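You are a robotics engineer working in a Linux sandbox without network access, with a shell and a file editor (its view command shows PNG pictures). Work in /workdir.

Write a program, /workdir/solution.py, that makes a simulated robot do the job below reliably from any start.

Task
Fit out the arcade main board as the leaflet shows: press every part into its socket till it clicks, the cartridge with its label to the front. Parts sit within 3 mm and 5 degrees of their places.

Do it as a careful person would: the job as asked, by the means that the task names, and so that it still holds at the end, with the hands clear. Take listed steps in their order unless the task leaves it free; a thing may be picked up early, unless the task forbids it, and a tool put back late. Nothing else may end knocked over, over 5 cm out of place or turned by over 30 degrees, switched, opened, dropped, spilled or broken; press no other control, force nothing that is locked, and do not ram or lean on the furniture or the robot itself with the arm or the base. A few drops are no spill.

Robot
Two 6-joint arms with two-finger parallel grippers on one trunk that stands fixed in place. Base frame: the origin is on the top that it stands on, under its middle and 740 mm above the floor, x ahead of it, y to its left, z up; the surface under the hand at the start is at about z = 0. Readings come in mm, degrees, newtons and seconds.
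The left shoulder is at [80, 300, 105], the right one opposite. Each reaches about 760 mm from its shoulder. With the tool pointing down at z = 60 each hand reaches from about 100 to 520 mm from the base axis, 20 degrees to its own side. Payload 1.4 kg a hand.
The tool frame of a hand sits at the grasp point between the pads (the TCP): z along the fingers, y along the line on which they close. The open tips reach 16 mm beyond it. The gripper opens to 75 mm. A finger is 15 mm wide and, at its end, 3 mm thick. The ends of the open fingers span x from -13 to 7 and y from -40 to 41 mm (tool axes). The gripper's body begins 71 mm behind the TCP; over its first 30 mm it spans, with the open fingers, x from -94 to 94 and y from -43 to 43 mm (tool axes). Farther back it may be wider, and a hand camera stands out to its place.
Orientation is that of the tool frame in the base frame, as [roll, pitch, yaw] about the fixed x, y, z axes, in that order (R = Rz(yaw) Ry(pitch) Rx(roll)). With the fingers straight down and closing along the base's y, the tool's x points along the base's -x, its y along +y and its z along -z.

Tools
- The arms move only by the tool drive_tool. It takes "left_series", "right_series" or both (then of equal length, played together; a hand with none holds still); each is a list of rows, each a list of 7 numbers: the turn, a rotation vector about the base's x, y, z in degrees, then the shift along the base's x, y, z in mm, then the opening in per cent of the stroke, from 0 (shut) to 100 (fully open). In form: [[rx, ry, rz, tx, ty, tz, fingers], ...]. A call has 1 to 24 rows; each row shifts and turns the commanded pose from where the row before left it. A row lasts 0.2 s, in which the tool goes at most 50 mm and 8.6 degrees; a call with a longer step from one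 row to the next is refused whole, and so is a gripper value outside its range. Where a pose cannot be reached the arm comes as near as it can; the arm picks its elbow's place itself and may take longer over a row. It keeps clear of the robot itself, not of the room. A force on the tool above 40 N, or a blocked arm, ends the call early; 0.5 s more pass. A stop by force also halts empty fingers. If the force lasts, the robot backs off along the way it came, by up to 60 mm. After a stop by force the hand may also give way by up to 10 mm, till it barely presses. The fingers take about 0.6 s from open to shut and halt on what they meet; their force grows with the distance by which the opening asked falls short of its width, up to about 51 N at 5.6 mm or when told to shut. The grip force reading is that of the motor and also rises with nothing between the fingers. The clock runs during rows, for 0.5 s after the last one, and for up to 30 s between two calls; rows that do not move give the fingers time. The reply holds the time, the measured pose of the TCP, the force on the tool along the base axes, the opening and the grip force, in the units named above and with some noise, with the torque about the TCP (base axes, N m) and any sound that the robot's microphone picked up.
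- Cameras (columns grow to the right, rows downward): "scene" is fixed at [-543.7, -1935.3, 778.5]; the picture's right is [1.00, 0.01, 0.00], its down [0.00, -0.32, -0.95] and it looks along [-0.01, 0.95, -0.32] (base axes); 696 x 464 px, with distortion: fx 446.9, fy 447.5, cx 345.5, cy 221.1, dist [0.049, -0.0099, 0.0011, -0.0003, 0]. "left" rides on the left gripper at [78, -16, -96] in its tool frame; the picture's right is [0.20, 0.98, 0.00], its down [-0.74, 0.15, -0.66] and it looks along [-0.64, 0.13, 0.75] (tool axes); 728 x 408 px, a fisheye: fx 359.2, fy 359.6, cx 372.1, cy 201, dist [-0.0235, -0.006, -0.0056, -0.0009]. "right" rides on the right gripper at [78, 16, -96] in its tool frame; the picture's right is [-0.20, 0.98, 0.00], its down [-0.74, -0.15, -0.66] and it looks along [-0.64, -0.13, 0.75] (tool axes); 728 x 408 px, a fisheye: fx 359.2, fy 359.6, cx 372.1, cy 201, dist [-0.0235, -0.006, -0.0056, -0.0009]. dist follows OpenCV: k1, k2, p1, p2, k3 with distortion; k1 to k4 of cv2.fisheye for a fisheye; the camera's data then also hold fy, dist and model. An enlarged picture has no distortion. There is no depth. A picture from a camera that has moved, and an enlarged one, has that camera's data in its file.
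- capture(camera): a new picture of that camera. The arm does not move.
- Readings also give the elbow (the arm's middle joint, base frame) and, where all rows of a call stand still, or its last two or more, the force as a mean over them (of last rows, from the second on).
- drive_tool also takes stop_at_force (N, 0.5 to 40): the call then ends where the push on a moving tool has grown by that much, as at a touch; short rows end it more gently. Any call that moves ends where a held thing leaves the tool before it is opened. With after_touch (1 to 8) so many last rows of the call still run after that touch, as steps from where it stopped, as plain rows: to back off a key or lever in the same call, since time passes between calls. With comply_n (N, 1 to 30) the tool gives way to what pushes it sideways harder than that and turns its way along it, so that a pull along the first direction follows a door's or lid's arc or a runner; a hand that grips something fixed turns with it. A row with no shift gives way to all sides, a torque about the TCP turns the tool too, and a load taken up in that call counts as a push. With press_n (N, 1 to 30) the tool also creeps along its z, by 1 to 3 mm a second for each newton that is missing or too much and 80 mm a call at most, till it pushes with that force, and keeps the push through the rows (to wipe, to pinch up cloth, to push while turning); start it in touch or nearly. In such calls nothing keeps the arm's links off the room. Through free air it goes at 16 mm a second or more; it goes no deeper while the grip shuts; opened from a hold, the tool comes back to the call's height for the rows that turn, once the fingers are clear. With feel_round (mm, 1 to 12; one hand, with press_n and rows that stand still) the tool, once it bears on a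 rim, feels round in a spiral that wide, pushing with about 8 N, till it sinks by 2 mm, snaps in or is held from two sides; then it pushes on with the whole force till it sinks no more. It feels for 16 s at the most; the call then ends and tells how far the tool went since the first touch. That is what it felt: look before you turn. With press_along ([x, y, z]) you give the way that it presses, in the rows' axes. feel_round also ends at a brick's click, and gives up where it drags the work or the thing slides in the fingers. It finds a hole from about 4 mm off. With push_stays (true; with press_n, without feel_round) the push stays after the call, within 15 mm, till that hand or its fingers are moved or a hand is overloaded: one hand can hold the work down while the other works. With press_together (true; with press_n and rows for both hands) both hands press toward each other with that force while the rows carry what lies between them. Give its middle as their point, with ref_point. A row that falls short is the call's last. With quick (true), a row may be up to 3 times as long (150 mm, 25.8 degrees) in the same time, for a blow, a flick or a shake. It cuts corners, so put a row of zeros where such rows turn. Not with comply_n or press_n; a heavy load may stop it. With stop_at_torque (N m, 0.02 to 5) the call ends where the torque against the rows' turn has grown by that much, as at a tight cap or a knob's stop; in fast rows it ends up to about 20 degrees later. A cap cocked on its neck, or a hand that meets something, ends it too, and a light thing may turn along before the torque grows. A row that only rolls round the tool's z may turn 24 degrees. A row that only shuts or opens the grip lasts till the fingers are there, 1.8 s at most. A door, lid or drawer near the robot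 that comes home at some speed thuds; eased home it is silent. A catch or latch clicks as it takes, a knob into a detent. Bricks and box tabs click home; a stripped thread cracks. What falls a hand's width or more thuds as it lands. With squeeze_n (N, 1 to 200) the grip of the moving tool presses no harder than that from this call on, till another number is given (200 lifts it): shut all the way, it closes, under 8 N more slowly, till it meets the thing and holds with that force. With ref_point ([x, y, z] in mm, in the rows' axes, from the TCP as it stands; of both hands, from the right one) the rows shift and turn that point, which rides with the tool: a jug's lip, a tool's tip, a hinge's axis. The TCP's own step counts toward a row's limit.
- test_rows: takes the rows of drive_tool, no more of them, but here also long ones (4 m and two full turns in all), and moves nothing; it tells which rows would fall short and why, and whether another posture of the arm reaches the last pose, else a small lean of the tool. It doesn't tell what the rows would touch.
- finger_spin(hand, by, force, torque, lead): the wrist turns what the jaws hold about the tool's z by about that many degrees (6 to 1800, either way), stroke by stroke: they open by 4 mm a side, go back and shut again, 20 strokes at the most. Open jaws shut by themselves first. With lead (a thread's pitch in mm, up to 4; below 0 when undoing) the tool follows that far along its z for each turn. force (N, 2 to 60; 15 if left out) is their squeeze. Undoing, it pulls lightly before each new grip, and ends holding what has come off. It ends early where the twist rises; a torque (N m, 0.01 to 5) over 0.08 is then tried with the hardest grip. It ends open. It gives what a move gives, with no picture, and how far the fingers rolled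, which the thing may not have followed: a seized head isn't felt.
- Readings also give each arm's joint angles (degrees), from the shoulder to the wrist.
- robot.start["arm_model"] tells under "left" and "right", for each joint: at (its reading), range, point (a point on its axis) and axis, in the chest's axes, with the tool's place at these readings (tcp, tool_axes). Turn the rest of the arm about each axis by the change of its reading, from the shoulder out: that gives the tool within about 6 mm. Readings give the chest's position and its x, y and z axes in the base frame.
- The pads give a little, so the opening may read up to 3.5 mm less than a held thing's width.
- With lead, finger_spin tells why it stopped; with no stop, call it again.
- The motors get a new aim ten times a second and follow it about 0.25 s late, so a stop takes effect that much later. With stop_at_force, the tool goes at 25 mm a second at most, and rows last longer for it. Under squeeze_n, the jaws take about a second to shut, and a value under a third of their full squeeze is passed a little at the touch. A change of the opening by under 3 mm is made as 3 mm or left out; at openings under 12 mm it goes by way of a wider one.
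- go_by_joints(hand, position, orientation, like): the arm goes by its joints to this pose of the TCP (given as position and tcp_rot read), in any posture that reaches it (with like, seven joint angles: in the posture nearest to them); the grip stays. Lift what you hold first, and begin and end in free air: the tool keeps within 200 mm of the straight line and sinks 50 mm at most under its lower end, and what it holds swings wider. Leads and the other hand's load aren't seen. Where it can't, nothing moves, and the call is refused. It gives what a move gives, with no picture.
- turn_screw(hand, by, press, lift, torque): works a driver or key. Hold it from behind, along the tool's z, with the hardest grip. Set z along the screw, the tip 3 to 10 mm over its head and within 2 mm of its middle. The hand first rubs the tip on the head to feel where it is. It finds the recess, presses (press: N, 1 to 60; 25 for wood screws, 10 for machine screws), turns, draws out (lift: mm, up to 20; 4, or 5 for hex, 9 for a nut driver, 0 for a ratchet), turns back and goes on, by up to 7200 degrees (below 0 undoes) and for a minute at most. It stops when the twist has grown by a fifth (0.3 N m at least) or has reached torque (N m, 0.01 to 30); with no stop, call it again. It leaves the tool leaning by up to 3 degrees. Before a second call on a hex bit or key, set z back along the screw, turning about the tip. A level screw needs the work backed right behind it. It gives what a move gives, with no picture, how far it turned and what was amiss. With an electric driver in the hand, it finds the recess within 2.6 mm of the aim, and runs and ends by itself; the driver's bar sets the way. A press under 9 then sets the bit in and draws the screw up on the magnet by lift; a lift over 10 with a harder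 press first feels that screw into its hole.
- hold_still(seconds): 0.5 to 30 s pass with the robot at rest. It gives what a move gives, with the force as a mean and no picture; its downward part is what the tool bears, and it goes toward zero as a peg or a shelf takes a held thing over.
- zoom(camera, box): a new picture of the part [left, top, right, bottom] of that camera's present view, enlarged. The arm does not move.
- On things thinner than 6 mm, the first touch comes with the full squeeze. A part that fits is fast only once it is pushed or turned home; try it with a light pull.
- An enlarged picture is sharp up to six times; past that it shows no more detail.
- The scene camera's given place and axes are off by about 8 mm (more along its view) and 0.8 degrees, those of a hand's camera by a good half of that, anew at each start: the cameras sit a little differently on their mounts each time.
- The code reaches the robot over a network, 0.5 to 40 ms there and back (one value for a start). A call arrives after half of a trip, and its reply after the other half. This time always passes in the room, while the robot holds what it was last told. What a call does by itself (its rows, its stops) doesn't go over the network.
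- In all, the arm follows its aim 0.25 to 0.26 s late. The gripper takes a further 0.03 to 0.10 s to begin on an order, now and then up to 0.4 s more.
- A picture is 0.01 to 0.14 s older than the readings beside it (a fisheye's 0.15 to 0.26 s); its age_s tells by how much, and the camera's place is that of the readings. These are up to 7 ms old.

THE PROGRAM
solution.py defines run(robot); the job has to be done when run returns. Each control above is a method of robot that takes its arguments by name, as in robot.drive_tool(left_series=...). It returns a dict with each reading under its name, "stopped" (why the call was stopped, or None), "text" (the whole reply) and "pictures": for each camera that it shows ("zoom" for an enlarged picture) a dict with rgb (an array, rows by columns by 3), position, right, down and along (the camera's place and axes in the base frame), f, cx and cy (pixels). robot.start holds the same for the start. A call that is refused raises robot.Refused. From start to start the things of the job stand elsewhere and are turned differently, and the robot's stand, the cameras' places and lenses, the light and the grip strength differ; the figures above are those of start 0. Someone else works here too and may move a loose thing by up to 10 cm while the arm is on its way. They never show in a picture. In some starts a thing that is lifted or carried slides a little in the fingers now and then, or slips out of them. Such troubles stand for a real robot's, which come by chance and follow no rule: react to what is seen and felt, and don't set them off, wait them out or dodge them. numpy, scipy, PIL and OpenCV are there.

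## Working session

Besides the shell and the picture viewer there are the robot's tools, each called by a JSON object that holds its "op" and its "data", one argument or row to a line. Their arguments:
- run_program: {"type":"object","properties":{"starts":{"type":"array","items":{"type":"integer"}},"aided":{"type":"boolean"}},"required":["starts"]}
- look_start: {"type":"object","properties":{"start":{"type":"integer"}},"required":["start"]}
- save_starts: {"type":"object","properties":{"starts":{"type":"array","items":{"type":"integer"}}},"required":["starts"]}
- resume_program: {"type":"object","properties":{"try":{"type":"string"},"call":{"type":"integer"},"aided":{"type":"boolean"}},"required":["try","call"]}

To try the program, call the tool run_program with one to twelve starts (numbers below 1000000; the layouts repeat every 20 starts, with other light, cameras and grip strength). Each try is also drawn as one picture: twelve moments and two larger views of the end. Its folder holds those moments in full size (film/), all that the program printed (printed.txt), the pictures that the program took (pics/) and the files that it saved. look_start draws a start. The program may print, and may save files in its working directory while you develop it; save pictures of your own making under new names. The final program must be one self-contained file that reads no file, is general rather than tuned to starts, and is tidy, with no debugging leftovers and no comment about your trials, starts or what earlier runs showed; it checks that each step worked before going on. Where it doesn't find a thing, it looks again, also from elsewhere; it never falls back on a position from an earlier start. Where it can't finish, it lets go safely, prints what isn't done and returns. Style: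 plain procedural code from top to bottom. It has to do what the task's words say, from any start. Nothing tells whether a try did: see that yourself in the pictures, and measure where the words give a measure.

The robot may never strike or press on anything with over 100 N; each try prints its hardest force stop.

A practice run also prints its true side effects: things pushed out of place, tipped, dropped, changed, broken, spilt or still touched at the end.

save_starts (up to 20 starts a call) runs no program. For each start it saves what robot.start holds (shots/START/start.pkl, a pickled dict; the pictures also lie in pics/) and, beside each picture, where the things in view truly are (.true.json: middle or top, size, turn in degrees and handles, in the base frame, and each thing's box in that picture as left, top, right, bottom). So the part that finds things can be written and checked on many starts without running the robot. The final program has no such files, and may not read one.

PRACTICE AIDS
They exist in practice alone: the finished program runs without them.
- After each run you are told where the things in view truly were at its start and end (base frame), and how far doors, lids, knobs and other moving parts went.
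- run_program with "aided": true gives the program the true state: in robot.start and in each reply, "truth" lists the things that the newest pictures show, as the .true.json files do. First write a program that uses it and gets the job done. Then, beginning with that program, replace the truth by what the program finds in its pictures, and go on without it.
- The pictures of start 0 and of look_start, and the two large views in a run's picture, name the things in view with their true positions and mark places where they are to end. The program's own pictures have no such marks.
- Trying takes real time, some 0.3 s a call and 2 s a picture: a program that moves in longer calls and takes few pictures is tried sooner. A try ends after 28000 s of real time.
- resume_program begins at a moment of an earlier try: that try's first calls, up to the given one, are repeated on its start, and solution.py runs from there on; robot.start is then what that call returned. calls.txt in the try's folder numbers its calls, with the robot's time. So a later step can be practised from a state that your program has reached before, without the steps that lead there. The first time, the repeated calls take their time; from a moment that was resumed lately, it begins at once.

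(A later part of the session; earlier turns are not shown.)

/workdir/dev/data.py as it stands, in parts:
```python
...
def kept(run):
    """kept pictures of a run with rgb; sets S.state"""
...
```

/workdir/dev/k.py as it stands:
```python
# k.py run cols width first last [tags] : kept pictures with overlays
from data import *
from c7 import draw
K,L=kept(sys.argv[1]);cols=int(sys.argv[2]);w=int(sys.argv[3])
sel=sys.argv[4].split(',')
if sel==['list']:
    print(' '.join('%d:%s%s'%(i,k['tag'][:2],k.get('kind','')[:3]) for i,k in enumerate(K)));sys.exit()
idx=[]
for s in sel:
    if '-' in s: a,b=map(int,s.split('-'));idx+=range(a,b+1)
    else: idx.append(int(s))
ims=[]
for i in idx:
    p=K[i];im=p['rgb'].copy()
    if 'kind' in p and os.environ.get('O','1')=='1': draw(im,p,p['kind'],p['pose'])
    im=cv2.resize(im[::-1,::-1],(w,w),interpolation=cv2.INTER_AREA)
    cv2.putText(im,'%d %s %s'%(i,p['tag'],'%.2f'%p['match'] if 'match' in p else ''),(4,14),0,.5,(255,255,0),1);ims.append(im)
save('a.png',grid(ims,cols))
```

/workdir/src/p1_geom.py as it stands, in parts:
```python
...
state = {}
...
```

{"op": "run_program", "data": {
  "starts": [40,41]
}}

```text
start 40: the program ran to its end; ended at 932 s after 572 calls; force stops 0; side effects: none; picture: runs/014_start40/film.png
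truly, at the start (base frame, mm): arcade main board middle [408.0, -53.0, 16.0], turned -89.0 degrees; volume knob middle [420.0, -393.0, 14.0], turned -90.0 degrees; large heat sink middle [325.0, 143.0, 17.0], turned -90.0 degrees; memory card middle [436.0, 221.0, 21.0], turned -90.0 degrees; memory card middle [380.0, 221.0, 21.0], turned -90.0 degrees; sound card middle [320.0, 227.0, 23.0], turned -90.0 degrees; blue relay middle [310.0, -297.0, 20.0], turned -90.0 degrees; blue relay middle [310.0, -345.0, 20.0], turned -90.0 degrees; blue relay middle [310.0, -393.0, 20.0], turned -90.0 degrees; red fuse middle [358.0, -345.0, 16.0], turned -90.0 degrees; orange fuse middle [358.0, -297.0, 16.0], turned -90.0 degrees; terminal plug middle [420.0, -297.0, 17.0], turned -90.0 degrees; terminal plug middle [420.0, -345.0, 17.0], turned -90.0 degrees; wireless dongle middle [358.0, -393.0, 23.0], turned -90.0 degrees; game cartridge middle [415.0, 140.0, 36.0], turned -90.0 degrees; component tray middle [370.0, -345.0, 7.0], turned -90.0 degrees
truly, at the end (base frame, mm): arcade main board middle [225.0, -55.0, 16.0], turned -90.0 degrees; volume knob middle [165.0, -145.0, 32.0], turned 122.0 degrees; large heat sink middle [222.0, -45.0, 28.0], turned -90.0 degrees; memory card middle [287.0, 23.0, 32.0], turned -90.0 degrees; memory card middle [255.0, 23.0, 32.0], turned -90.0 degrees; sound card middle [217.0, 33.0, 34.0], turned -90.0 degrees; blue relay middle [171.0, 43.0, 30.0], turned -90.0 degrees; blue relay middle [171.0, -29.0, 30.0], turned -90.0 degrees; blue relay middle [171.0, 7.0, 31.0], turned -90.0 degrees; red fuse middle [169.0, -67.0, 26.0], turned -90.0 degrees; orange fuse middle [169.0, -101.0, 26.0], turned -90.0 degrees; terminal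 plug middle [239.0, -151.0, 27.0], turned -90.0 degrees; terminal plug middle [281.0, -151.0, 27.0], turned -90.0 degrees; wireless dongle middle [199.0, -151.0, 33.0], turned -90.0 degrees; game cartridge middle [283.0, -79.0, 47.0], turned -90.0 degrees; yellow t-shirt middle [349.0, 417.0, 32.0], its own corners (two of the hem, then the upper outer ends) [[345.0, 496.0, 1.0], [353.0, 424.0, 1.0], [251.0, 368.0, 1.0], [426.0, 472.0, 1.0]], the middle of its top edge [327.0, 333.0, 5.0], 20% lying open
.1 -0.9  0.  -0.8  0.5  1.2]  18.9
    held 0.55 [ 0.  -0.3 -0.  -0.4 -0.4 -0.5] 0.59 [ 0.1 -1.   0.   0.3 -0.4 -1.8]  18.9
    held 0.57 [ 0.  -0.3  0.  -0.  -0.4 -0.4] 0.59 [ 0.  -0.9  0.   0.7 -0.3 -1.7]  18.9
    hover [-1.4 -0.6 -0.1]
    hover [-0.2 -0.   0.7]
    down [-0.5 -0.3 10.4] [-0.8, 0.5, 1.3]
    push 4 [-0.  -0.3  5.8] of 10.0 [0.4, 1.4, 0.8]
    push 6 [-0.3 -0.5  1.3] of 10.0 [-0.7, -0.9, 1.5]
    push 12 [-1.1 -1.1  0.4] of 10.0 [0.0, -1.2, 12.1]
       heard: snap
    push 18 [-0.8 -1.  -0.7] of 10.0 [-1.4, -1.2, 15.4]
    rest [0.1 0.1 0.4] attempt 0 CLICK
5 A {'cost': 0.0, 'opening': 17.0, 'quarter': 2.0, 'lean': 0.0} call 510
    standing 0.71 [ 0.  -0.1 -0.   0.2 -0.6 -0. ] z 5.0
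    standing 0.71 [-0.  -0.1  0.1 -0.1  1.3 -0. ] z 5.0
    standing 0.67 [-0.  -0.1  0.  -0.2 -0.1 -0. ] z 4.9
    miss [-1.4  0.7 -0.1]
    lifted [ 0.1 -0.2 -0.1 -0.7 -0.1  0.1] [-0.6, 0.0, 0.2]
    held 0.47 [-0.   0.3  0.  -0.6  0.2 -0. ] 0.45 [-0.1 -1.8  0.  -2.   0.1  1.7]  5.4
    held 0.45 [-0.   0.1  0.   0.5  0.3  0.4] 0.51 [-0.1  0.9  0.  -0.6  0.   2.6]  5.4
    held 0.49 [-0.   0.2 -0.  -0.2 -0.1  0. ] 0.53 [-0.1 -2.8 -0.  -1.5 -0.2  0.9]  5.4
    hover [-0.1 -0.5  0.5]
    down [-0.1 -0.5  6.5] [-0.9, 0.3, 0.8]
    push 4 [ 0.1 -0.   4.9] of 6.0 [-0.8, 2.1, 4.5]
    push 6 [-0.2 -0.   4.2] of 6.0 [0.1, -0.1, 5.5]
    push 12 [-0.4 -0.8  2.2] of 6.0 [0.5, 2.2, 12.4]
       heard: snap
    push 18 [-0.3 -0.9 -2.5] of 6.0 [0.2, 0.2, 13.7]
    rest [-0.3 -0.5 -1. ] attempt 0 CLICK
10 A {'cost': 4.6875, 'opening': 17.0, 'quarter': 2.0, 'lean': 0.0} call 538
    standing 0.58 [-0.   0.1 -0.1  1.3 -0.1 -0. ] z 5.0
    standing 0.57 [-0.   0.   0.1  0.5 -0.2 -0. ] z 5.0
    standing 0.55 [-0.   0.   0.  -0.3 -1.  -0. ] z 5.0
    miss [-1.4 -1.1  0.4]
    lifted [-0.1 -0.1 -0.1 -0.5 -1.4  2. ] [-1.5, 0.0, 0.1]
    held 0.45 [-0.   0.5  0.  -0.5  0.2 -0.3] 0.48 [-0.1  2.5 -0.  -1.3  0.3  2.1]  5.4
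    held 0.51 [-0.   0.   0.  -0.1  0.3  0.2] 0.52 [-0.1  0.3  0.  -0.8  0.1  1.4]  5.4
    held 0.48 [-0.   0.1 -0.   0.3 -0.   0.1] 0.48 [-0.1  0.6  0.   0.1 -0.1  0.7]  5.4
    hover [-0.7  0.  -0.5]
    hover [-0.3 -0.  -0.4]
    down [-0.4 -0.5  7.1] [0.3, 0.9, 1.2]
    push 4 [-0.5 -0.8  5.6] of 6.0 [0.1, 1.0, 4.4]
    push 6 [-0.6 -0.8  4.8] of 6.0 [0.6, 5.1, 5.9]
    push 12 [-0.6 -0.9  2.6] of 6.0 [-0.7, -0.6, 10.8]
       heard: snap
    push 18 [-0.8 -1.5 -2.2] of 6.0 [0.6, 1.0, 15.4]
    rest [ 0.4 -0.5 -0.7] attempt 0 CLICK
filled 14 missing []

start 41: the program ran to its end; ended at 1864 s after 1069 calls; force stops 0; side effects: none; picture: runs/014_start41/film.png
truly, at the start (base frame, mm): arcade main board middle [371.0, -35.0, 16.0], turned 104.0 degrees; volume knob middle [395.0, -341.0, 14.0], turned -112.0 degrees; large heat sink middle [334.0, 185.0, 17.0], turned -93.0 degrees; memory card middle [449.0, 256.0, 21.0], turned -93.0 degrees; memory card middle [393.0, 260.0, 21.0], turned -93.0 degrees; sound card middle [334.0, 269.0, 23.0], turned -93.0 degrees; blue relay middle [310.0, -247.0, 20.0], turned -88.0 degrees; blue relay middle [312.0, -295.0, 20.0], turned -88.0 degrees; blue relay middle [314.0, -343.0, 20.0], turned -88.0 degrees; red fuse middle [391.0, -266.0, 16.0], turned -12.0 degrees; orange fuse middle [358.0, -246.0, 16.0], turned -88.0 degrees; terminal plug middle [420.0, -244.0, 17.0], turned -88.0 degrees; terminal plug middle [422.0, -292.0, 17.0], turned -88.0 degrees; wireless dongle middle [362.0, -342.0, 23.0], turned -88.0 degrees; game cartridge middle [423.0, 177.0, 36.0], turned -93.0 degrees; component tray middle [372.0, -293.0, 7.0], turned -88.0 degrees
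truly, at the end (base frame, mm): arcade main board middle [223.0, -41.0, 16.0], turned 103.0 degrees; volume knob middle [261.0, 60.0, 32.0], turned -7.0 degrees; large heat sink middle [228.0, -50.0, 28.0], turned 103.0 degrees; memory card middle [212.0, -124.0, 32.0], turned 104.0 degrees; memory card middle [180.0, -132.0, 32.0], turned 103.0 degrees; sound card middle [251.0, -125.0, 34.0], turned 103.0 degrees; blue relay middle [298.0, -124.0, 31.0], turned 103.0 degrees; blue relay middle [282.0, -55.0, 31.0], turned 103.0 degrees; blue relay middle [290.0, -90.0, 31.0], turned 103.0 degrees; red fuse middle [275.0, -17.0, 26.0], turned 103.0 degrees; orange fuse middle [360.0, -247.0, 19.0], turned -82.0 degrees; terminal plug middle [187.0, 49.0, 28.0], turned 103.0 degrees; terminal plug middle [147.0, 39.0, 28.0], turned 103.0 degrees; wireless dongle middle [226.0, 58.0, 34.0], turned 103.0 degrees; game cartridge middle [161.0, -31.0, 47.0], turned 103.0 degrees; yellow t-shirt middle [349.0, 467.0, 32.0], its own corners (two of the hem, then the upper outer ends) [[345.0, 546.0, 1.0], [353.0, 474.0, 1.0], [251.0, 418.0, 1.0], [426.0, 522.0, 1.0]], the middle of its top edge [327.0, 383.0, 5.0], 20% lying open
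, 0.9, 24.3]
    push 28 [-6.6  6.4 -7.2] of 6.0 [-0.1, 2.6, 27.5]
    rest [-1.3  0.7  1.8] attempt 10 
    held 0.62 [ 0.   0.   0.  -0.4  0.1  0. ] 0.61 [ 0.   0.   0.  -0.6 -0.1  0.3]  5.4
    hover [-0.8  1.  -1. ]
    hover [ 0.5  0.3 -0.2]
    down [-2.4 -1.6  5.7] [-3.3, -2.8, -1.0]
    push 4 [-4.7  0.5  2. ] of 6.0 [-1.5, 0.3, 0.7]
    push 6 [-4.4  1.2  1.3] of 6.0 [-0.9, -0.2, 6.7]
    push 12 [-5.7  1.6  0.6] of 6.0 [-1.2, -0.3, 11.3]
    push 18 [-6.1  2.8 -0.2] of 6.0 [-0.4, 0.5, 19.5]
    push 24 [-8.4  5.3 -4. ] of 6.0 [-0.4, 0.7, 23.4]
    push 28 [-9.   6.1 -6.7] of 6.0 [-0.4, 2.3, 26.5]
    rest [-4.   0.6  2. ] attempt 11 
    held 0.63 [ 0.   0.  -0.   0.1  0.   0.2] 0.62 [ 0.   2.3  0.   0.9  0.1 -0.1]  5.4
    hover [-0.6  0.8 -1.2]
    hover [ 0.7 -0.1  0.7]
    hover [-0.5 -0.3  0.1]
    down [1.8 1.4 6.1] [-0.5, 0.3, 0.8]
    push 4 [-1.8  3.8  2.2] of 6.0 [0.0, 0.5, 2.8]
    push 6 [-1.7  4.3  1.8] of 6.0 [-2.0, -2.6, 5.5]
    push 12 [-2.1  5.1  1. ] of 6.0 [-0.6, -0.9, 12.0]
    push 18 [-3.  6. -0.] of 6.0 [0.2, 0.0, 19.3]
    push 24 [-6.   7.5 -2.4] of 6.0 [0.2, 0.5, 24.5]
    push 28 [-6.5  8.8 -5.9] of 6.0 [0.2, 1.3, 27.4]
    rest [-1.2  4.1  2.5] attempt 12 
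  FAILED 5 A
tray 0.93 [ 364.4 -288.2] -87
  found dongle []
  found plug []
  found relay []
  found knob []
  found orange fuse [([353.0, -247.0, 7.0], 96, np.float64(0.61))]
  found red fuse [([386.0, -263.0, 6.0], 169, np.float64(0.72))]
    orange fuse z 6.9 skew 2.5
    red fuse z 6.0 skew 76.0
10 A {'cost': 0.0, 'opening': 17.0, 'quarter': 0.0, 'lean': 0.0} call 1036
    standing 0.74 [-0.1  0.  -0.   0.3  0.5 -0. ] z 5.0
    standing 0.65 [-0.1  0.  -0.1 -0.7  0.3 -0. ] z 5.0
    standing 0.57 [-0.   0.   0.   0.4  0.  -0. ] z 4.9
    miss [-1.2  0.2 -0.2]
    lifted [-0.1  0.1 -0.2  0.1  0.3 -1. ] [-1.3, -0.6, -0.2]
    held 0.37 [0.1 0.3 0.  0.6 0.2 0.3] 0.45 [ 0.1  1.9 -0.1 -0.5 -0.1  3. ] SLIP 5.4
    held 0.54 [ 0.  -0.1 -0.   0.9 -0.   0.1] 0.55 [-0.  -0.2  0.   1.2  0.  -0.5]  5.4
    held 0.47 [ 0.1  0.1 -0.  -0.1 -0.2 -0. ] 0.47 [ 0.   0.2  0.1 -0.7  0.3  1.1]  5.4
    hover [-0.7 -0.3 -1. ]
    hover [-0.1 -0.   0.1]
    down [-0.5  0.2  5.6] [-1.5, -2.7, -0.9]
    push 4 [ 0.8 -0.2  3.5] of 6.0 [1.1, -0.1, 3.1]
    push 6 [1.4 0.4 2.6] of 6.0 [0.6, -0.1, 5.9]
    push 12 [1.1 0.5 0.2] of 6.0 [-0.4, 0.6, 11.2]
       heard: snap
    push 18 [ 1.7  1.  -4.8] of 6.0 [0.4, 1.4, 17.3]
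    rest [ 0.9 -0.5 -2.7] attempt 0 CLICK
filled 13 missing ['5 A']
```

```bash
cd /workdir; cut -c1-150 runs/014_start40/printed.txt | grep -v "^    standing\|found\|front\|skew\|heard"
```

```text
left vias [31, 24, 23, 42, 26, 33] tips True rms 1.01
right vias [45, 30, 32, 34, 40, 29] tips True rms 1.04
tray 0.91 [ 358.5 -350. ] -90
tray 0.91 [364.7 182.5] -92
   board grip 16 right
    slide 1.00 [ 1.1 -0.1  0. ] [-12.2  -0.3   0. ] -0.17 [ -0.5  -0.6   0.2 196.4  -2.1  -0.5] 45.6
SLIDE [404. -59.] [210. -60.] True [221. -60.] -91
CPU {'cost': 0.0, 'opening': 51.0, 'quarter': 0.0, 'lean': 0.0} call 90
    miss [-1.1 -0.3 -0.4]
    lifted [ 0.  -0.1 -0.   0.5 -0.  -1.1] [1.0, -0.7, 0.9]
    held 0.69 [ 0.   0.2  0.  -0.1  0.1  0.4] 0.70 [-0.  -0.1  0.  -0.6  0.1  0.9]  39.1
    held 0.59 [ 0.  -0.   0.  -0.   0.2  0.1] 0.61 [-0.  -1.3  0.  -1.6  0.   1.6]  39.1
    held 0.63 [ 0.  -0.1 -0.   0.2 -0.   0.1] 0.65 [-0.  -0.9 -0.  -0.9 -0.1  1.1]  39.1
    hover [-0.6  0.4 -2. ]
    hover [1.3 1.2 0.9]
    hover [-0.1 -0.5  1.3]
    down [-0.5 -0.8  3.4] [0.4, -1.3, -0.9]
    push 4 [ 0.9 -1.2 -0.7] of 4.0 [0.1, 0.6, 1.7]
    push 6 [ 0.8 -0.3 -1.2] of 4.0 [0.5, -2.0, 6.6]
    push 12 [ 0.7 -0.6 -2.1] of 4.0 [-1.4, 1.7, 11.4]
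    push 18 [ 1.2 -1.2 -3.6] of 4.0 [0.1, -0.6, 17.4]
    rest [ 0.3  0.3 -1.3] attempt 0 CLICK
SOUND {'cost': 0.0, 'opening': 15.0, 'quarter': 0.0, 'lean': 0.0} call 125
    miss [-0.4  1.1  0.3]
    lifted [ 0.1 -0.2 -0.1 -0.9  1.9 -0. ] [0.5, -1.7, 1.2]
    held 0.78 [-0.2 -0.  -0.1 -0.1  0.3 -0. ] 0.78 [-0.3 -0.3 -0.2 -0.1  0.3 -0.3]  3.1
    held 0.73 [ 0.2 -0.   0.   0.1  0.  -0.1] 0.73 [ 0.1 -0.3 -0.   0.5 -0.  -1. ]  3.1
    held 0.71 [ 0.   0.   0.   0.   0.2 -0.1] 0.71 [-0.  -0.2 -0.   0.2  0.2 -0.7]  3.1
    hover [-2.1  0.3 -1.2]
    hover [ 1.   0.1 -0.2]
    hover [-0.   0.5  0.5]
    down [0.9 0.3 5.7] [0.0, 0.5, 0.2]
    push 4 [ 0.5 -0.6 -0.3] of 5.0 [-2.4, 5.1, 0.2]
    push 6 [ 0.9  0.4 -0.7] of 5.0 [-1.7, 2.9, 5.6]
    push 12 [ 1.5 -0.9 -2.1] of 5.0 [0.4, 1.7, 10.8]
    rest [ 0.3  0.6 -0.9] attempt 0 CLICK
RAM 2 {'cost': 0.0, 'opening': 15.0, 'quarter': 0.0, 'lean': 0.0} call 156
    miss [0.7 0.4 1.2]
    lifted [-0.  -0.2  0.2 -0.  -1.   0.3] [-1.5, -0.1, -0.2]
    held 0.59 [ 0.2 -0.1  0.   0.  -0.2  0. ] 0.59 [ 0.2 -0.2  0.  -0.2 -0.1  0.6]  3.1
    held 0.61 [ 0.   0.   0.1  0.   0.3 -0.1] 0.61 [-0.1 -0.2  0.1  0.5  0.2 -2. ]  3.1
    held 0.65 [ 0.1 -0.  -0.  -0.5 -0.2 -0. ] 0.64 [ 0.1 -0.1  0.  -0.6 -0.2  0.1]  3.1
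    hover [ 0.3 -0.8 -1.1]
    hover [-0.2  0.8  0.4]
    hover [-0.2  0.1  0.8]
    down [1.1 0.3 4.2] [0.8, -1.7, 1.0]
    push 4 [ 1.  -0.4  0.2] of 5.0 [0.6, -0.7, 2.6]
    push 6 [ 1.2 -0.9 -0.2] of 5.0 [-0.5, 1.9, 5.1]
    push 12 [ 1.3 -0.8 -1. ] of 5.0 [0.3, 1.2, 10.5]
    push 18 [ 2.  -1.8 -2.4] of 5.0 [1.0, 0.4, 17.8]
    rest [ 0.7  0.1 -0.5] attempt 0 CLICK
RAM 1 {'cost': 8.0, 'opening': 15.0, 'quarter': 0.0, 'lean': -10.0} call 189
    miss [-0.2  0.7  2.6]
    miss [ 2.3 -0.  -1.5]
    miss [ 0.2 -0.8 -1.5]
    lifted [ 0.2  0.2  0.1  0.2  1.2 -1.6] [-1.5, -0.3, -0.2]
    held 0.65 [ 0.  -0.1  0.  -0.2  0.  -0. ] 0.64 [ 0.  -0.5  0.  -0.2  0.  -0.5]  3.1
    held 0.60 [-0.  -0.  -0.1 -0.5 -0.1  0. ] 0.60 [ 0.  -0.4 -0.  -0.8 -0.1  0.3]  3.1
    held 0.61 [ 0.5 -0.   0.2  0.5 -0.1 -0.1] 0.59 [ 0.4 -0.1  0.   1.3 -0.2 -1.5]  3.1
    hover [-0.3  1.1 -0.1]
    hover [-0.6 -1.4 -1. ]
    hover [ 0.  -0.8 -0.1]
    hover [-0.9  1.3 -0.4]
    down [0.9 1.2 5.4] [-1.6, 0.5, -0.6]
    push 4 [0.8 0.8 4.9] of 5.0 [-0.1, -0.4, 3.0]
    push 6 [1.4 0.1 5. ] of 5.0 [1.6, -1.2, 6.8]
    rest [0.5 0.6 5.1] attempt 0 
    held 0.65 [-0.1 -0.  -0.1 -0.1 -0.   0. ] 0.68 [-0.1  0.  -0.  -0.2 -0.   0.1]  3.1
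    hover [ 0.7 -0.7 -0.1]
    hover [ 0.9 -0.3  0.2]
    hover [-0.7 -0.7 -0.2]
    hover [ 0.2  0.1 -0.4]
    down [-1.1  0.2  5.1] [-2.3, 2.4, -1.2]
    push 4 [-0.2 -1.9  3.2] of 5.0 [-1.8, 2.2, 1.7]
    push 6 [-0.1 -0.9  2.5] of 5.0 [-2.0, 2.2, 2.9]
    push 12 [ 0.1 -0.7 -2.1] of 5.0 [3.0, -3.6, 9.7]
    rest [ 0.9  0.1 -1.4] attempt 1 CLICK
GAME {'cost': 8.265926999818037, 'opening': 23.0, 'quarter': 0.0, 'lean': -10.0} call 243
    miss [0.2 1.3 2.7]
    miss [ 0.3 -0.  -0.3]
    lifted [ 0.   0.  -0.1  1.  -0.5 -0.9] [0.8, -1.2, 0.9]
    held 0.71 [ 0.1  0.2 -0.1 -0.3 -0.2  0. ] 0.71 [ 0.1  0.3 -0.1 -0.3 -0.2  0.2]  11.1
    held 0.70 [-0.  -0.1 -0.1  0.2  0.   0.1] 0.70 [-0.  -0.1 -0.1  0.1  0.1  0.3]  11.1
    held 0.70 [ 0.1 -0.   0.  -0.2  0.3 -0.1] 0.70 [ 0.1 -0.1  0.  -0.3  0.3  0. ]  11.1
    hover [-0.3 -0.5 -0.3]
    down [-0.9 -1.1  9.5] [-1.1, 2.7, -0.2]
    push 4 [-0.3 -0.3  7.4] of 11.0 [2.1, -1.5, 3.0]
    push 6 [-0.3 -0.1  6.1] of 11.0 [-0.6, 0.4, 4.2]
    push 12 [-0.2 -1.1  2.6] of 11.0 [1.0, -2.8, 12.6]
    push 18 [-1.  -1.  -0.1] of 11.0 [-1.6, 2.6, 16.7]
    push 24 [-2.5 -1.9 -6.2] of 11.0 [0.7, -1.6, 23.6]
    rest [ 0.4  0.3 -1. ] attempt 0 CLICK
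USB {'cost': 0.0, 'opening': 19.0, 'quarter': 2.0, 'lean': 0.0} call 275
    miss [-0.9 -0.4  0.2]
    lifted [ 0.   0.1 -0.2 -0.2 -0.2  0.1] [-2.1, 0.2, -1.1]
    held 0.55 [0.  0.1 0.  0.7 0.1 0.1] 0.57 [0.1 6.  0.  1.8 0.1 1.2]  7.5
    held 0.48 [ 0.   0.2 -0.   0.2 -0.1 -0.1] 0.54 [ 0.   3.9  0.1  3.3  0.4 -3.8]  7.5
    held 0.51 [ 0.   0.  -0.   0.2 -0.2 -0.2] 0.55 [-0.1  4.1  0.   2.3 -0.  -1.5]  7.5
    hover [-0.2  0.7  0.3]
    hover [-0.3  0.4  1.4]
    down [ 1.  -0.5  7.9] [-0.7, 1.0, 0.9]
    push 4 [ 0.6 -0.9  6. ] of 8.0 [0.6, 0.5, 4.8]
    push 6 [ 0.3 -0.8  5.1] of 8.0 [0.2, 0.2, 6.5]
    push 12 [ 0.2 -1.5  2.7] of 8.0 [-0.3, -0.8, 9.7]
    push 18 [ 0.4 -1.1 -1.9] of 8.0 [-1.7, -1.3, 14.4]
    rest [ 1.7 -0.3 -0.5] attempt 0 CLICK
KEYS {'cost': 6.75, 'opening': 25.0, 'quarter': 2.0, 'lean': 0.0} call 309
    miss [-0.9 -1.2 -0. ]
    lifted [-0.2  0.  -0.1 -1.7 -0.6  0.2] [-1.2, -0.1, -0.4]
    held 0.65 [-0.  -0.  -0.  -0.3 -0.2  0.2] 0.66 [-0.  -0.5 -0.  -0.8 -0.3  0.7]  13.0
    held 0.71 [-0.   0.   0.   0.2  0.   0.3] 0.71 [-0.1 -0.4  0.  -0.1 -0.   0.6]  13.0
    held 0.63 [-0.  -0.  -0.  -0.2 -0.2 -0.1] 0.63 [-0.  -0.5 -0.  -0.3 -0.2 -0.1]  13.0
    hover [ 1.1 -1.6  0.3]
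    hover [0.2 0.4 0. ]
    down [-0.6  0.   6.2] [0.9, 0.9, 0.9]
    push 4 [-0.9 -0.4  4.4] of 6.0 [1.3, 0.8, 4.0]
    push 6 [-0.7  0.1  3.5] of 6.0 [-1.3, -1.0, 4.5]
    push 12 [-1.7 -0.8  1.5] of 6.0 [-2.1, -1.5, 11.2]
    push 18 [-1.1 -0.5 -2.8] of 6.0 [2.1, 1.0, 17.2]
    rest [-0.2 -0.1 -1.3] attempt 0 CLICK
STICK {'cost': 0.0, 'opening': 25.0, 'quarter': 2.0, 'lean': 0.0} call 340
    miss [ 0.8  0.5 -0.3]
    lifted [-0.  -0.2 -0.3 -1.   0.3 -0.8] [0.7, -0.2, 1.4]
    held 0.70 [ 0.  -0.1  0.  -0.6  0.   0.4] 0.74 [ 0.  -0.8 -0.  -1.3 -0.1  1.1]  13.0
    held 0.71 [ 0.  -0.1 -0.   0.1 -0.3  0. ] 0.71 [-0.  -0.6 -0.  -0.1 -0.3  0.2]  13.0
    held 0.65 [-0.  -0.  -0.1  0.1 -0.4 -0.1] 0.65 [-0.1 -0.3 -0.   0.1 -0.4 -0.2]  13.0
    hover [0.5 0.6 1. ]
    hover [ 0.8 -0.2  1. ]
    hover [-0.6  0.4 -0.1]
    hover [ 0.  -0.5 -0. ]
    down [0.2 0.1 6.9] [-1.9, -1.6, -0.6]
    push 4 [0.4 0.8 5. ] of 6.0 [1.8, 2.8, 3.0]
    push 6 [-0.1  0.4  4. ] of 6.0 [1.1, 1.0, 5.8]
    push 12 [-0.7 -0.8  1.7] of 6.0 [-0.8, -1.8, 10.2]
    push 18 [-1.1 -0.7 -2.7] of 6.0 [0.1, -1.2, 16.2]
    rest [ 0.4  0.2 -1.3] attempt 0 CLICK
K1 {'cost': 4.0, 'opening': 29.0, 'quarter': 2.0, 'lean': 0.0} call 375
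    miss [0.  0.5 0.2]
    lifted [ 0.1 -0.2 -0.3 -0.6 -0.4  0.6] [1.6, 0.2, -0.4]
    held 0.82 [-0.1  0.1 -0.  -0.3 -0.  -0.1] 0.82 [-0.1 -0.1 -0.1 -0.4 -0.  -0.1]  17.1
    held 0.75 [-0.  -0.2 -0.  -0.1 -0.   0. ] 0.78 [-0.1  1.9  0.   0.1 -0.1  0.4]  17.1
    held 0.64 [-0.  -0.2 -0.   0.3 -0.   0.1] 0.65 [-0.   2.6  0.   0.9 -0.1  0.3]  17.1
    hover [ 0.1 -0.5 -0.7]
    down [-0.  -0.3  6.5] [-1.0, -4.2, -1.1]
    push 4 [-0.4 -0.6  4.5] of 6.0 [1.3, 1.7, 4.6]
    push 6 [-0.2  0.2  4. ] of 6.0 [-0.8, -1.5, 4.7]
    push 12 [-0.6 -0.9  1.8] of 6.0 [-0.2, 1.6, 11.6]
    push 18 [-0.7 -1.1 -3. ] of 6.0 [0.4, 2.1, 18.4]
    rest [ 0.3 -0.1 -0.7] attempt 0 CLICK
K2 {'cost': 0.75, 'opening': 29.0, 'quarter': 2.0, 'lean': 0.0} call 405
    miss [-0.7 -0.4 -0. ]
    lifted [ 0.1  0.2 -0.   1.   1.1 -1.6] [-0.9, 0.8, -0.4]
    held 0.72 [-0.  -0.5 -0.  -0.1 -0.2 -0.1] 0.73 [-0.1 -1.3 -0.1 -0.3 -0.1 -0.2]  17.2
    held 0.70 [-0.  -0.4  0.   0.3  0.  -0.1] 0.70 [-0.2  2.5  0.   0.9 -0.   0.2]  17.2
    held 0.64 [-0.  -0.2 -0.1 -0.  -0.4 -0.2] 0.63 [-0.1  3.  -0.   0.7 -0.4  0.1]  17.1
    hover [-0.2 -1.3 -1.1]
    hover [-0.4  0.2  0.5]
    down [0.3 1.4 7.1] [1.2, 4.1, 2.0]
    push 4 [-0.4  0.2  5. ] of 6.0 [-0.6, 0.6, 3.3]
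    push 6 [-0.3  0.6  4.7] of 6.0 [0.2, 1.9, 4.4]
    push 12 [-0.6 -0.5  2.1] of 6.0 [-0.1, -1.9, 11.3]
    push 18 [-0.3 -0.4 -2.1] of 6.0 [0.4, 0.8, 15.4]
    rest [ 0.2  0.1 -0.8] attempt 0 CLICK
K3 {'cost': 0.75, 'opening': 29.0, 'quarter': 2.0, 'lean': 0.0} call 438
    miss [-1.6 -0.9  0. ]
    lifted [-0.1  0.   0.  -0.2 -0.8 -0. ] [-4.7, -0.9, -2.2]
    held 0.78 [-0.   0.  -0.  -0.1 -0.4  0.1] 0.79 [ 0.  -1.6 -0.  -0.5 -0.4  0. ]  17.1
    held 0.65 [-0.  -0.1  0.  -0.1  0.   0.1] 0.70 [-0.1  1.8  0.1  0.1 -0.1  0.4]  17.1
    held 0.57 [-0.  -0.1  0.  -0.1  0.3  0.3] 0.60 [-0.1  2.2  0.   0.2  0.2  0.7]  17.1
    hover [-0.  -1.   0.5]
    hover [-0.2  0.6  0.3]
    hover [-0.1 -1.3 -0.1]
    hover [ 0.2  0.6 -1.2]
    down [-0.1  0.3  6.3] [-0.2, -0.6, -0.4]
    push 4 [-0.6 -0.5  4.3] of 6.0 [0.3, 2.0, 4.9]
    push 6 [-0.6 -0.   3.8] of 6.0 [0.2, -0.2, 5.3]
    push 12 [-0.5 -0.4  1.4] of 6.0 [-1.0, -0.9, 12.0]
    push 18 [-0.5 -0.  -2.7] of 6.0 [0.5, 3.3, 16.7]
    rest [ 0.2 -0.2 -1.2] attempt 0 CLICK
VOL {'cost': 0.0, 'opening': 31.0, 'quarter': 2.0, 'lean': 0.0} call 475
    miss [ 0.1 -0.9 -0.5]
    lifted [-0.  -0.2  0.2  1.1 -0.1 -0.3] [0.9, -0.4, 0.7]
    held 0.49 [ 0.1 -0.5  0.  -0.1  0.6  0.2] 0.46 [ 0.1 -0.9  0.  -0.8  0.5  1.2]  18.9
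    held 0.55 [ 0.  -0.3 -0.  -0.4 -0.4 -0.5] 0.59 [ 0.1 -1.   0.   0.3 -0.4 -1.8]  18.9
    held 0.57 [ 0.  -0.3  0.  -0.  -0.4 -0.4] 0.59 [ 0.  -0.9  0.   0.7 -0.3 -1.7]  18.9
    hover [-1.4 -0.6 -0.1]
    hover [-0.2 -0.   0.7]
    down [-0.5 -0.3 10.4] [-0.8, 0.5, 1.3]
    push 4 [-0.  -0.3  5.8] of 10.0 [0.4, 1.4, 0.8]
    push 6 [-0.3 -0.5  1.3] of 10.0 [-0.7, -0.9, 1.5]
    push 12 [-1.1 -1.1  0.4] of 10.0 [0.0, -1.2, 12.1]
    push 18 [-0.8 -1.  -0.7] of 10.0 [-1.4, -1.2, 15.4]
    rest [0.1 0.1 0.4] attempt 0 CLICK
5 A {'cost': 0.0, 'opening': 17.0, 'quarter': 2.0, 'lean': 0.0} call 510
    miss [-1.4  0.7 -0.1]
    lifted [ 0.1 -0.2 -0.1 -0.7 -0.1  0.1] [-0.6, 0.0, 0.2]
    held 0.47 [-0.   0.3  0.  -0.6  0.2 -0. ] 0.45 [-0.1 -1.8  0.  -2.   0.1  1.7]  5.4
    held 0.45 [-0.   0.1  0.   0.5  0.3  0.4] 0.51 [-0.1  0.9  0.  -0.6  0.   2.6]  5.4
    held 0.49 [-0.   0.2 -0.  -0.2 -0.1  0. ] 0.53 [-0.1 -2.8 -0.  -1.5 -0.2  0.9]  5.4
    hover [-0.1 -0.5  0.5]
    down [-0.1 -0.5  6.5] [-0.9, 0.3, 0.8]
    push 4 [ 0.1 -0.   4.9] of 6.0 [-0.8, 2.1, 4.5]
    push 6 [-0.2 -0.   4.2] of 6.0 [0.1, -0.1, 5.5]
    push 12 [-0.4 -0.8  2.2] of 6.0 [0.5, 2.2, 12.4]
    push 18 [-0.3 -0.9 -2.5] of 6.0 [0.2, 0.2, 13.7]
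    rest [-0.3 -0.5 -1. ] attempt 0 CLICK
10 A {'cost': 4.6875, 'opening': 17.0, 'quarter': 2.0, 'lean': 0.0} call 538
    miss [-1.4 -1.1  0.4]
    lifted [-0.1 -0.1 -0.1 -0.5 -1.4  2. ] [-1.5, 0.0, 0.1]
    held 0.45 [-0.   0.5  0.  -0.5  0.2 -0.3] 0.48 [-0.1  2.5 -0.  -1.3  0.3  2.1]  5.4
    held 0.51 [-0.   0.   0.  -0.1  0.3  0.2] 0.52 [-0.1  0.3  0.  -0.8  0.1  1.4]  5.4
    held 0.48 [-0.   0.1 -0.   0.3 -0.   0.1] 0.48 [-0.1  0.6  0.   0.1 -0.1  0.7]  5.4
    hover [-0.7  0.  -0.5]
    hover [-0.3 -0.  -0.4]
    down [-0.4 -0.5  7.1] [0.3, 0.9, 1.2]
    push 4 [-0.5 -0.8  5.6] of 6.0 [0.1, 1.0, 4.4]
    push 6 [-0.6 -0.8  4.8] of 6.0 [0.6, 5.1, 5.9]
    push 12 [-0.6 -0.9  2.6] of 6.0 [-0.7, -0.6, 10.8]
    push 18 [-0.8 -1.5 -2.2] of 6.0 [0.6, 1.0, 15.4]
    rest [ 0.4 -0.5 -0.7] attempt 0 CLICK
filled 14 missing []
```

```bash
cd /workdir; grep -n "^[A-Z0-9]\|rest\|FAIL\|DRIVE\|SLIP" runs/014_start41/printed.txt | cut -c1-120 | head -48; awk '/^5 A/{c++} c==1' runs/014_start41/printed.txt | head -36 | cut -c1-130; cd dev; python3 k.py 014_start41 4 400 list | tr ' ' '\n' | grep ora | head -24 | tr '\n' ' '
```

```text
34:SLIDE [362. -31.] [210. -40.] True [214. -40.] 104
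35:CPU {'cost': 0.0, 'opening': 51.0, 'quarter': 1.0, 'lean': 0.0} call 87
51:    rest [ 0.8  0.8 -0.9] attempt 0 CLICK
52:SOUND {'cost': 10.643430646428811, 'opening': 15.0, 'quarter': 2.0, 'lean': -10.0} call 119
70:    rest [ 0.3  0.8 -0.3] attempt 0 CLICK
71:RAM 2 {'cost': 8.0, 'opening': 15.0, 'quarter': 2.0, 'lean': -10.0} call 156
87:    rest [ 0.8 -0.1 -0.2] attempt 0 CLICK
88:RAM 1 {'cost': 8.0, 'opening': 15.0, 'quarter': 2.0, 'lean': -10.0} call 189
103:    rest [-1.5  0.6  7.4] attempt 0 
112:    rest [0.6 0.9 0.4] attempt 1 CLICK
113:GAME {'cost': 0.0, 'opening': 23.0, 'quarter': 2.0, 'lean': 0.0} call 236
130:    rest [ 1.5 -0.   2.7] attempt 0 CLICK
131:USB {'cost': 0.13518338413099149, 'opening': 19.0, 'quarter': 0.0, 'lean': 0.0} call 268
137:    held 0.20 [-0.   0.1  0.   0.   0.2  0.1] 0.59 [-0.  -7.6  0.2 -5.9  1.   6.8] SLIP 7.4
138:    held 0.25 [ 0.2  0.2 -0.1  0.8 -0.5  0.1] 0.51 [ 0.3  7.9 -0.1  6.7 -1.1 -6.3] SLIP 7.4
139:    held 0.52 [-0.   0.1  0.3 -0.4  0.8 -0.1] 0.62 [-0.   1.3  0.1 -2.2  0.5  3.8] SLIP 7.4
147:    rest [ 1.1  0.2 -4.4] attempt 0 CLICK
148:KEYS {'cost': 0.0, 'opening': 25.0, 'quarter': 0.0, 'lean': 0.0} call 300
154:    held 0.38 [ 0.  -0.2  0.  -0.8  0.1  0.1] 0.67 [ 0.2 -1.   0.1 -1.9  1.1  1.3] SLIP 13.1
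155:    held 0.45 [ 0.   0.  -0.1  1.2 -0.5  0.2] 0.58 [ 0.1  1.6 -0.1  3.1 -0.7 -1.6] SLIP 13.1
165:    rest [-0.6  0.3 -0.8] attempt 0 CLICK
166:STICK {'cost': 2.9999999999999787, 'opening': 25.0, 'quarter': 0.0, 'lean': 0.0} call 335
172:    held 0.37 [-0.  -0.2  0.  -0.8  0.1  0.2] 0.68 [ 0.  -0.9  0.1 -1.8  1.1  1.3] SLIP 13.1
173:    held 0.36 [ 0.  -0.  -0.   1.3 -0.   0.1] 0.67 [ 0.1  3.1 -0.2  3.  -1.2 -1.2] SLIP 13.1
182:    rest [ 0.2  0.1 -1.1] attempt 0 CLICK
183:K1 {'cost': 2.0, 'opening': 29.0, 'quarter': 0.0, 'lean': 0.0} call 368
189:    held 0.43 [ 0.   0.1 -0.  -0.1  0.2  0. ] 0.73 [-0.1  2.8  0.  -0.3  1.   1.7] SLIP 17.0
192:  FAILED K1
206:K1 {'cost': 2.0, 'opening': 29.0, 'quarter': 0.0, 'lean': 0.0} call 408
212:    held 0.48 [-0.   0.1  0.   0.4  0.4  0.3] 0.71 [ 0.1  2.8 -0.   0.1  0.9  2. ] SLIP 17.0
213:    held 0.48 [ 0.  -0.1 -0.1  0.8 -0.3 -0.2] 0.71 [ 0.1 -2.7 -0.2  1.1 -0.9 -1.8] SLIP 17.0
222:    rest [-0.3 -0.  -1.4] attempt 0 CLICK
223:K2 {'cost': 0.0, 'opening': 29.0, 'quarter': 0.0, 'lean': 0.0} call 437
229:    held 0.63 [-0.  -0.2  0.  -0.4  0.6  0.4] 0.81 [ 0.1  2.4 -0.  -0.5  0.8  1.6] SLIP 17.3
230:    held 0.13 [ 0.   0.   0.  -0.   0.1 -0. ] 0.63 [ 0.2  0.9 -0.1  4.2 -1.1 -1.9] SLIP 17.0
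231:    held 0.39 [ 0.   0.1  0.  -0.9  0.2 -0.2] 0.53 [ 0.  -0.9  0.1 -2.8  0.6  1.6] SLIP 17.0
239:    rest [ 0.2  0.3 -1.3] attempt 0 CLICK
240:K3 {'cost': 0.0, 'opening': 29.0, 'quarter': 0.0, 'lean': 0.0} call 470
246:    held 0.52 [ 0.  -0.1 -0.   0.1  0.2  0.5] 0.80 [-0.   2.5  0.   0.   1.   1.8] SLIP 17.0
247:    held 0.44 [ 0.1 -0.1 -0.1  0.7 -0.5 -0. ] 0.59 [ 0.1  0.8 -0.1  2.7 -0.6 -2.1] SLIP 17.0
256:    rest [-1.6  0.4  0.6] attempt 0 CLICK
257:VOL {'cost': 0.5910795065906497, 'opening': 31.0, 'quarter': 3.0, 'lean': 0.0} call 503
263:    held 0.20 [ 0.  -0.   0.  -0.8  0.1 -0.2] 0.52 [ 0.1 -2.1  0.  -2.6  1.   0.6] SLIP 18.6
264:    held 0.63 [ 0.   0.7  0.1  0.9 -0.7 -0.3] 0.73 [-0.   0.7  0.   1.9 -0.7 -1.9] SLIP 18.6
274:    rest [-0.   0.9  1. ] attempt 0 CLICK
275:5 A {'cost': 0.0, 'opening': 17.0, 'quarter': 0.0, 'lean': 0.0} call 537
281:    held 0.19 [ 0.   0.3 -0.   0.5 -0.1  0. ] 0.57 [ 0.1  0.5  0.1 -4.5  0.6  9. ] SLIP 5.4
294:    rest [-0.3  2.3 -2.1] attempt 0 
5 A {'cost': 0.0, 'opening': 17.0, 'quarter': 0.0, 'lean': 0.0} call 537
    standing 0.73 [-0.   0.1  0.   1.1 -0.3 -0. ] z 5.0
    standing 0.70 [-0.   0.1 -0.  -0.2  1.3 -0. ] z 4.9
    standing 0.69 [-0.   0.   0.  -0.2 -0.3 -0. ] z 4.9
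    miss [-0.2  1.1 -0.4]
    lifted [-0.   0.2 -0.2 -0.9 -0.5 -0. ] [-0.2, -0.1, -0.2]
    held 0.19 [ 0.   0.3 -0.   0.5 -0.1  0. ] 0.57 [ 0.1  0.5  0.1 -4.5  0.6  9. ] SLIP 5.4
    held 0.51 [ 0.1  0.1  0.   0.3 -0.1  0.1] 0.54 [ 0.1  3.8  0.   0.7 -0.2  1. ]  5.4
    held 0.52 [ 0.2  0.2 -0.   0.7 -0.5  0.1] 0.55 [ 0.1  3.9  0.   1.4 -0.5  0.5]  5.4
    hover [ 0.   1.  -0.6]
    hover [ 0.8 -0.4  0.6]
    hover [-0.5 -0.1 -0.4]
    down [0.3 0.  5.7] [-2.7, -4.7, -0.8]
    push 4 [ 0.4  2.7 -2.7] of 6.0 [0.6, 1.1, 0.7]
    push 6 [ 1.   3.  -3.3] of 6.0 [-1.1, 0.6, 5.4]
    push 12 [ 1.1  3.4 -3.8] of 6.0 [0.8, 2.4, 10.4]
    push 18 [ 1.1  3.7 -4.5] of 6.0 [1.3, 3.7, 17.4]
    push 24 [ 0.4  4.5 -6.2] of 6.0 [0.0, 2.3, 23.6]
    push 28 [-0.1  5.4 -7.1] of 6.0 [-0.4, 0.2, 26.9]
    rest [-0.3  2.3 -2.1] attempt 0 
    held 0.52 [ 0.1  0.1 -0.  -0.6 -0.4 -0.2] 0.43 [ 0.1  8.9 -0.   3.   0.   1. ]  5.4
    hover [ 1.5  1.7 -0.1]
    hover [ 1.3 -0.3 -0.2]
    hover [-1.3  0.1 -0.1]
    hover [ 0.3 -0.5 -0.5]
    down [-0.1  0.8  4.8] [-0.2, -2.5, -0.2]
    push 4 [ 0.7  3.1 -2.9] of 6.0 [1.1, 1.5, 4.0]
    push 6 [ 0.7  3.  -3.1] of 6.0 [1.0, 2.4, 5.9]
    push 12 [ 1.4  3.9 -3.8] of 6.0 [1.6, 3.4, 12.4]
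    push 18 [ 0.8  4.  -4.6] of 6.0 [0.2, 1.4, 16.0]
    push 24 [ 0.7  4.1 -5.4] of 6.0 [-0.2, 1.4, 23.1]
    push 28 [-0.3  6.  -7.2] of 6.0 [-0.2, 1.7, 26.7]
    rest [-0.4  2.5 -2. ] attempt 1 
    held 0.50 [0.  0.2 0.  0.4 0.1 0.2] 0.47 [ 0.2  9.6  0.   3.9 -0.3  2. ]  5.4
    hover [1.7 1.5 0.1]
    hover [0.4 1.  0.3]
179:stora 180:stora 181:stora 182:heora 184:heora 186:heora 191:toora 192:heora 198:toora 199:heora 204:toora 205:heora 209:toora 210:heora 214:toora 215:heora 220:toora 221:heora 225:toora 226:heora 232:toora 233:heora 237:toora 238:heora 
```

```bash
cd /workdir/dev; python3 - <<'E'
from data import *
K,L=kept('014_start41')
print(S.state['errors']['left'][15:],S.state['errors']['right'][15:],list(S.state['tips']))
print(' '.join('%d:%s%s'%(i,k['tag'][:2],k.get('kind','')[:3]) for i,k in enumerate(K) if 70<i<135 and k['tag']!='board'))
E
head -3 ../runs/014_start41/printed.txt; python3 k.py 014_start41 4 420 81,82,84,86,93,94,96,181,182,186,191,198
```

```text
[-0.56  0.31  0.51  2.   -0.68 -1.2 ] [-0.15 -0.47  0.36 -1.71  0.24 11.92] ['left', 'right']
71:stcar 72:hecar 74:hecar 76:hecar 79:secar 80:af 81:stdon 82:stdon 83:stdon 84:hedon 86:hedon 88:hedon 91:sedon 92:af 93:stplu 94:stplu 95:stplu 96:heplu 98:heplu 100:heplu 104:seplu 105:af 106:stplu 107:stplu 108:stplu 109:heplu 111:heplu 113:heplu 116:seplu 117:af 118:strel 119:strel 120:strel 121:herel 123:herel 125:herel 127:tr 128:tr 129:tr 130:strel 131:strel 132:strel 133:herel
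left vias [40, 31, 35, 35, 32, 30] tips True rms 0.81
right vias [34, 23, 30, 31, 32, 39] tips True rms 0.78
tray 0.94 [ 362.9 -288.2] -87
```

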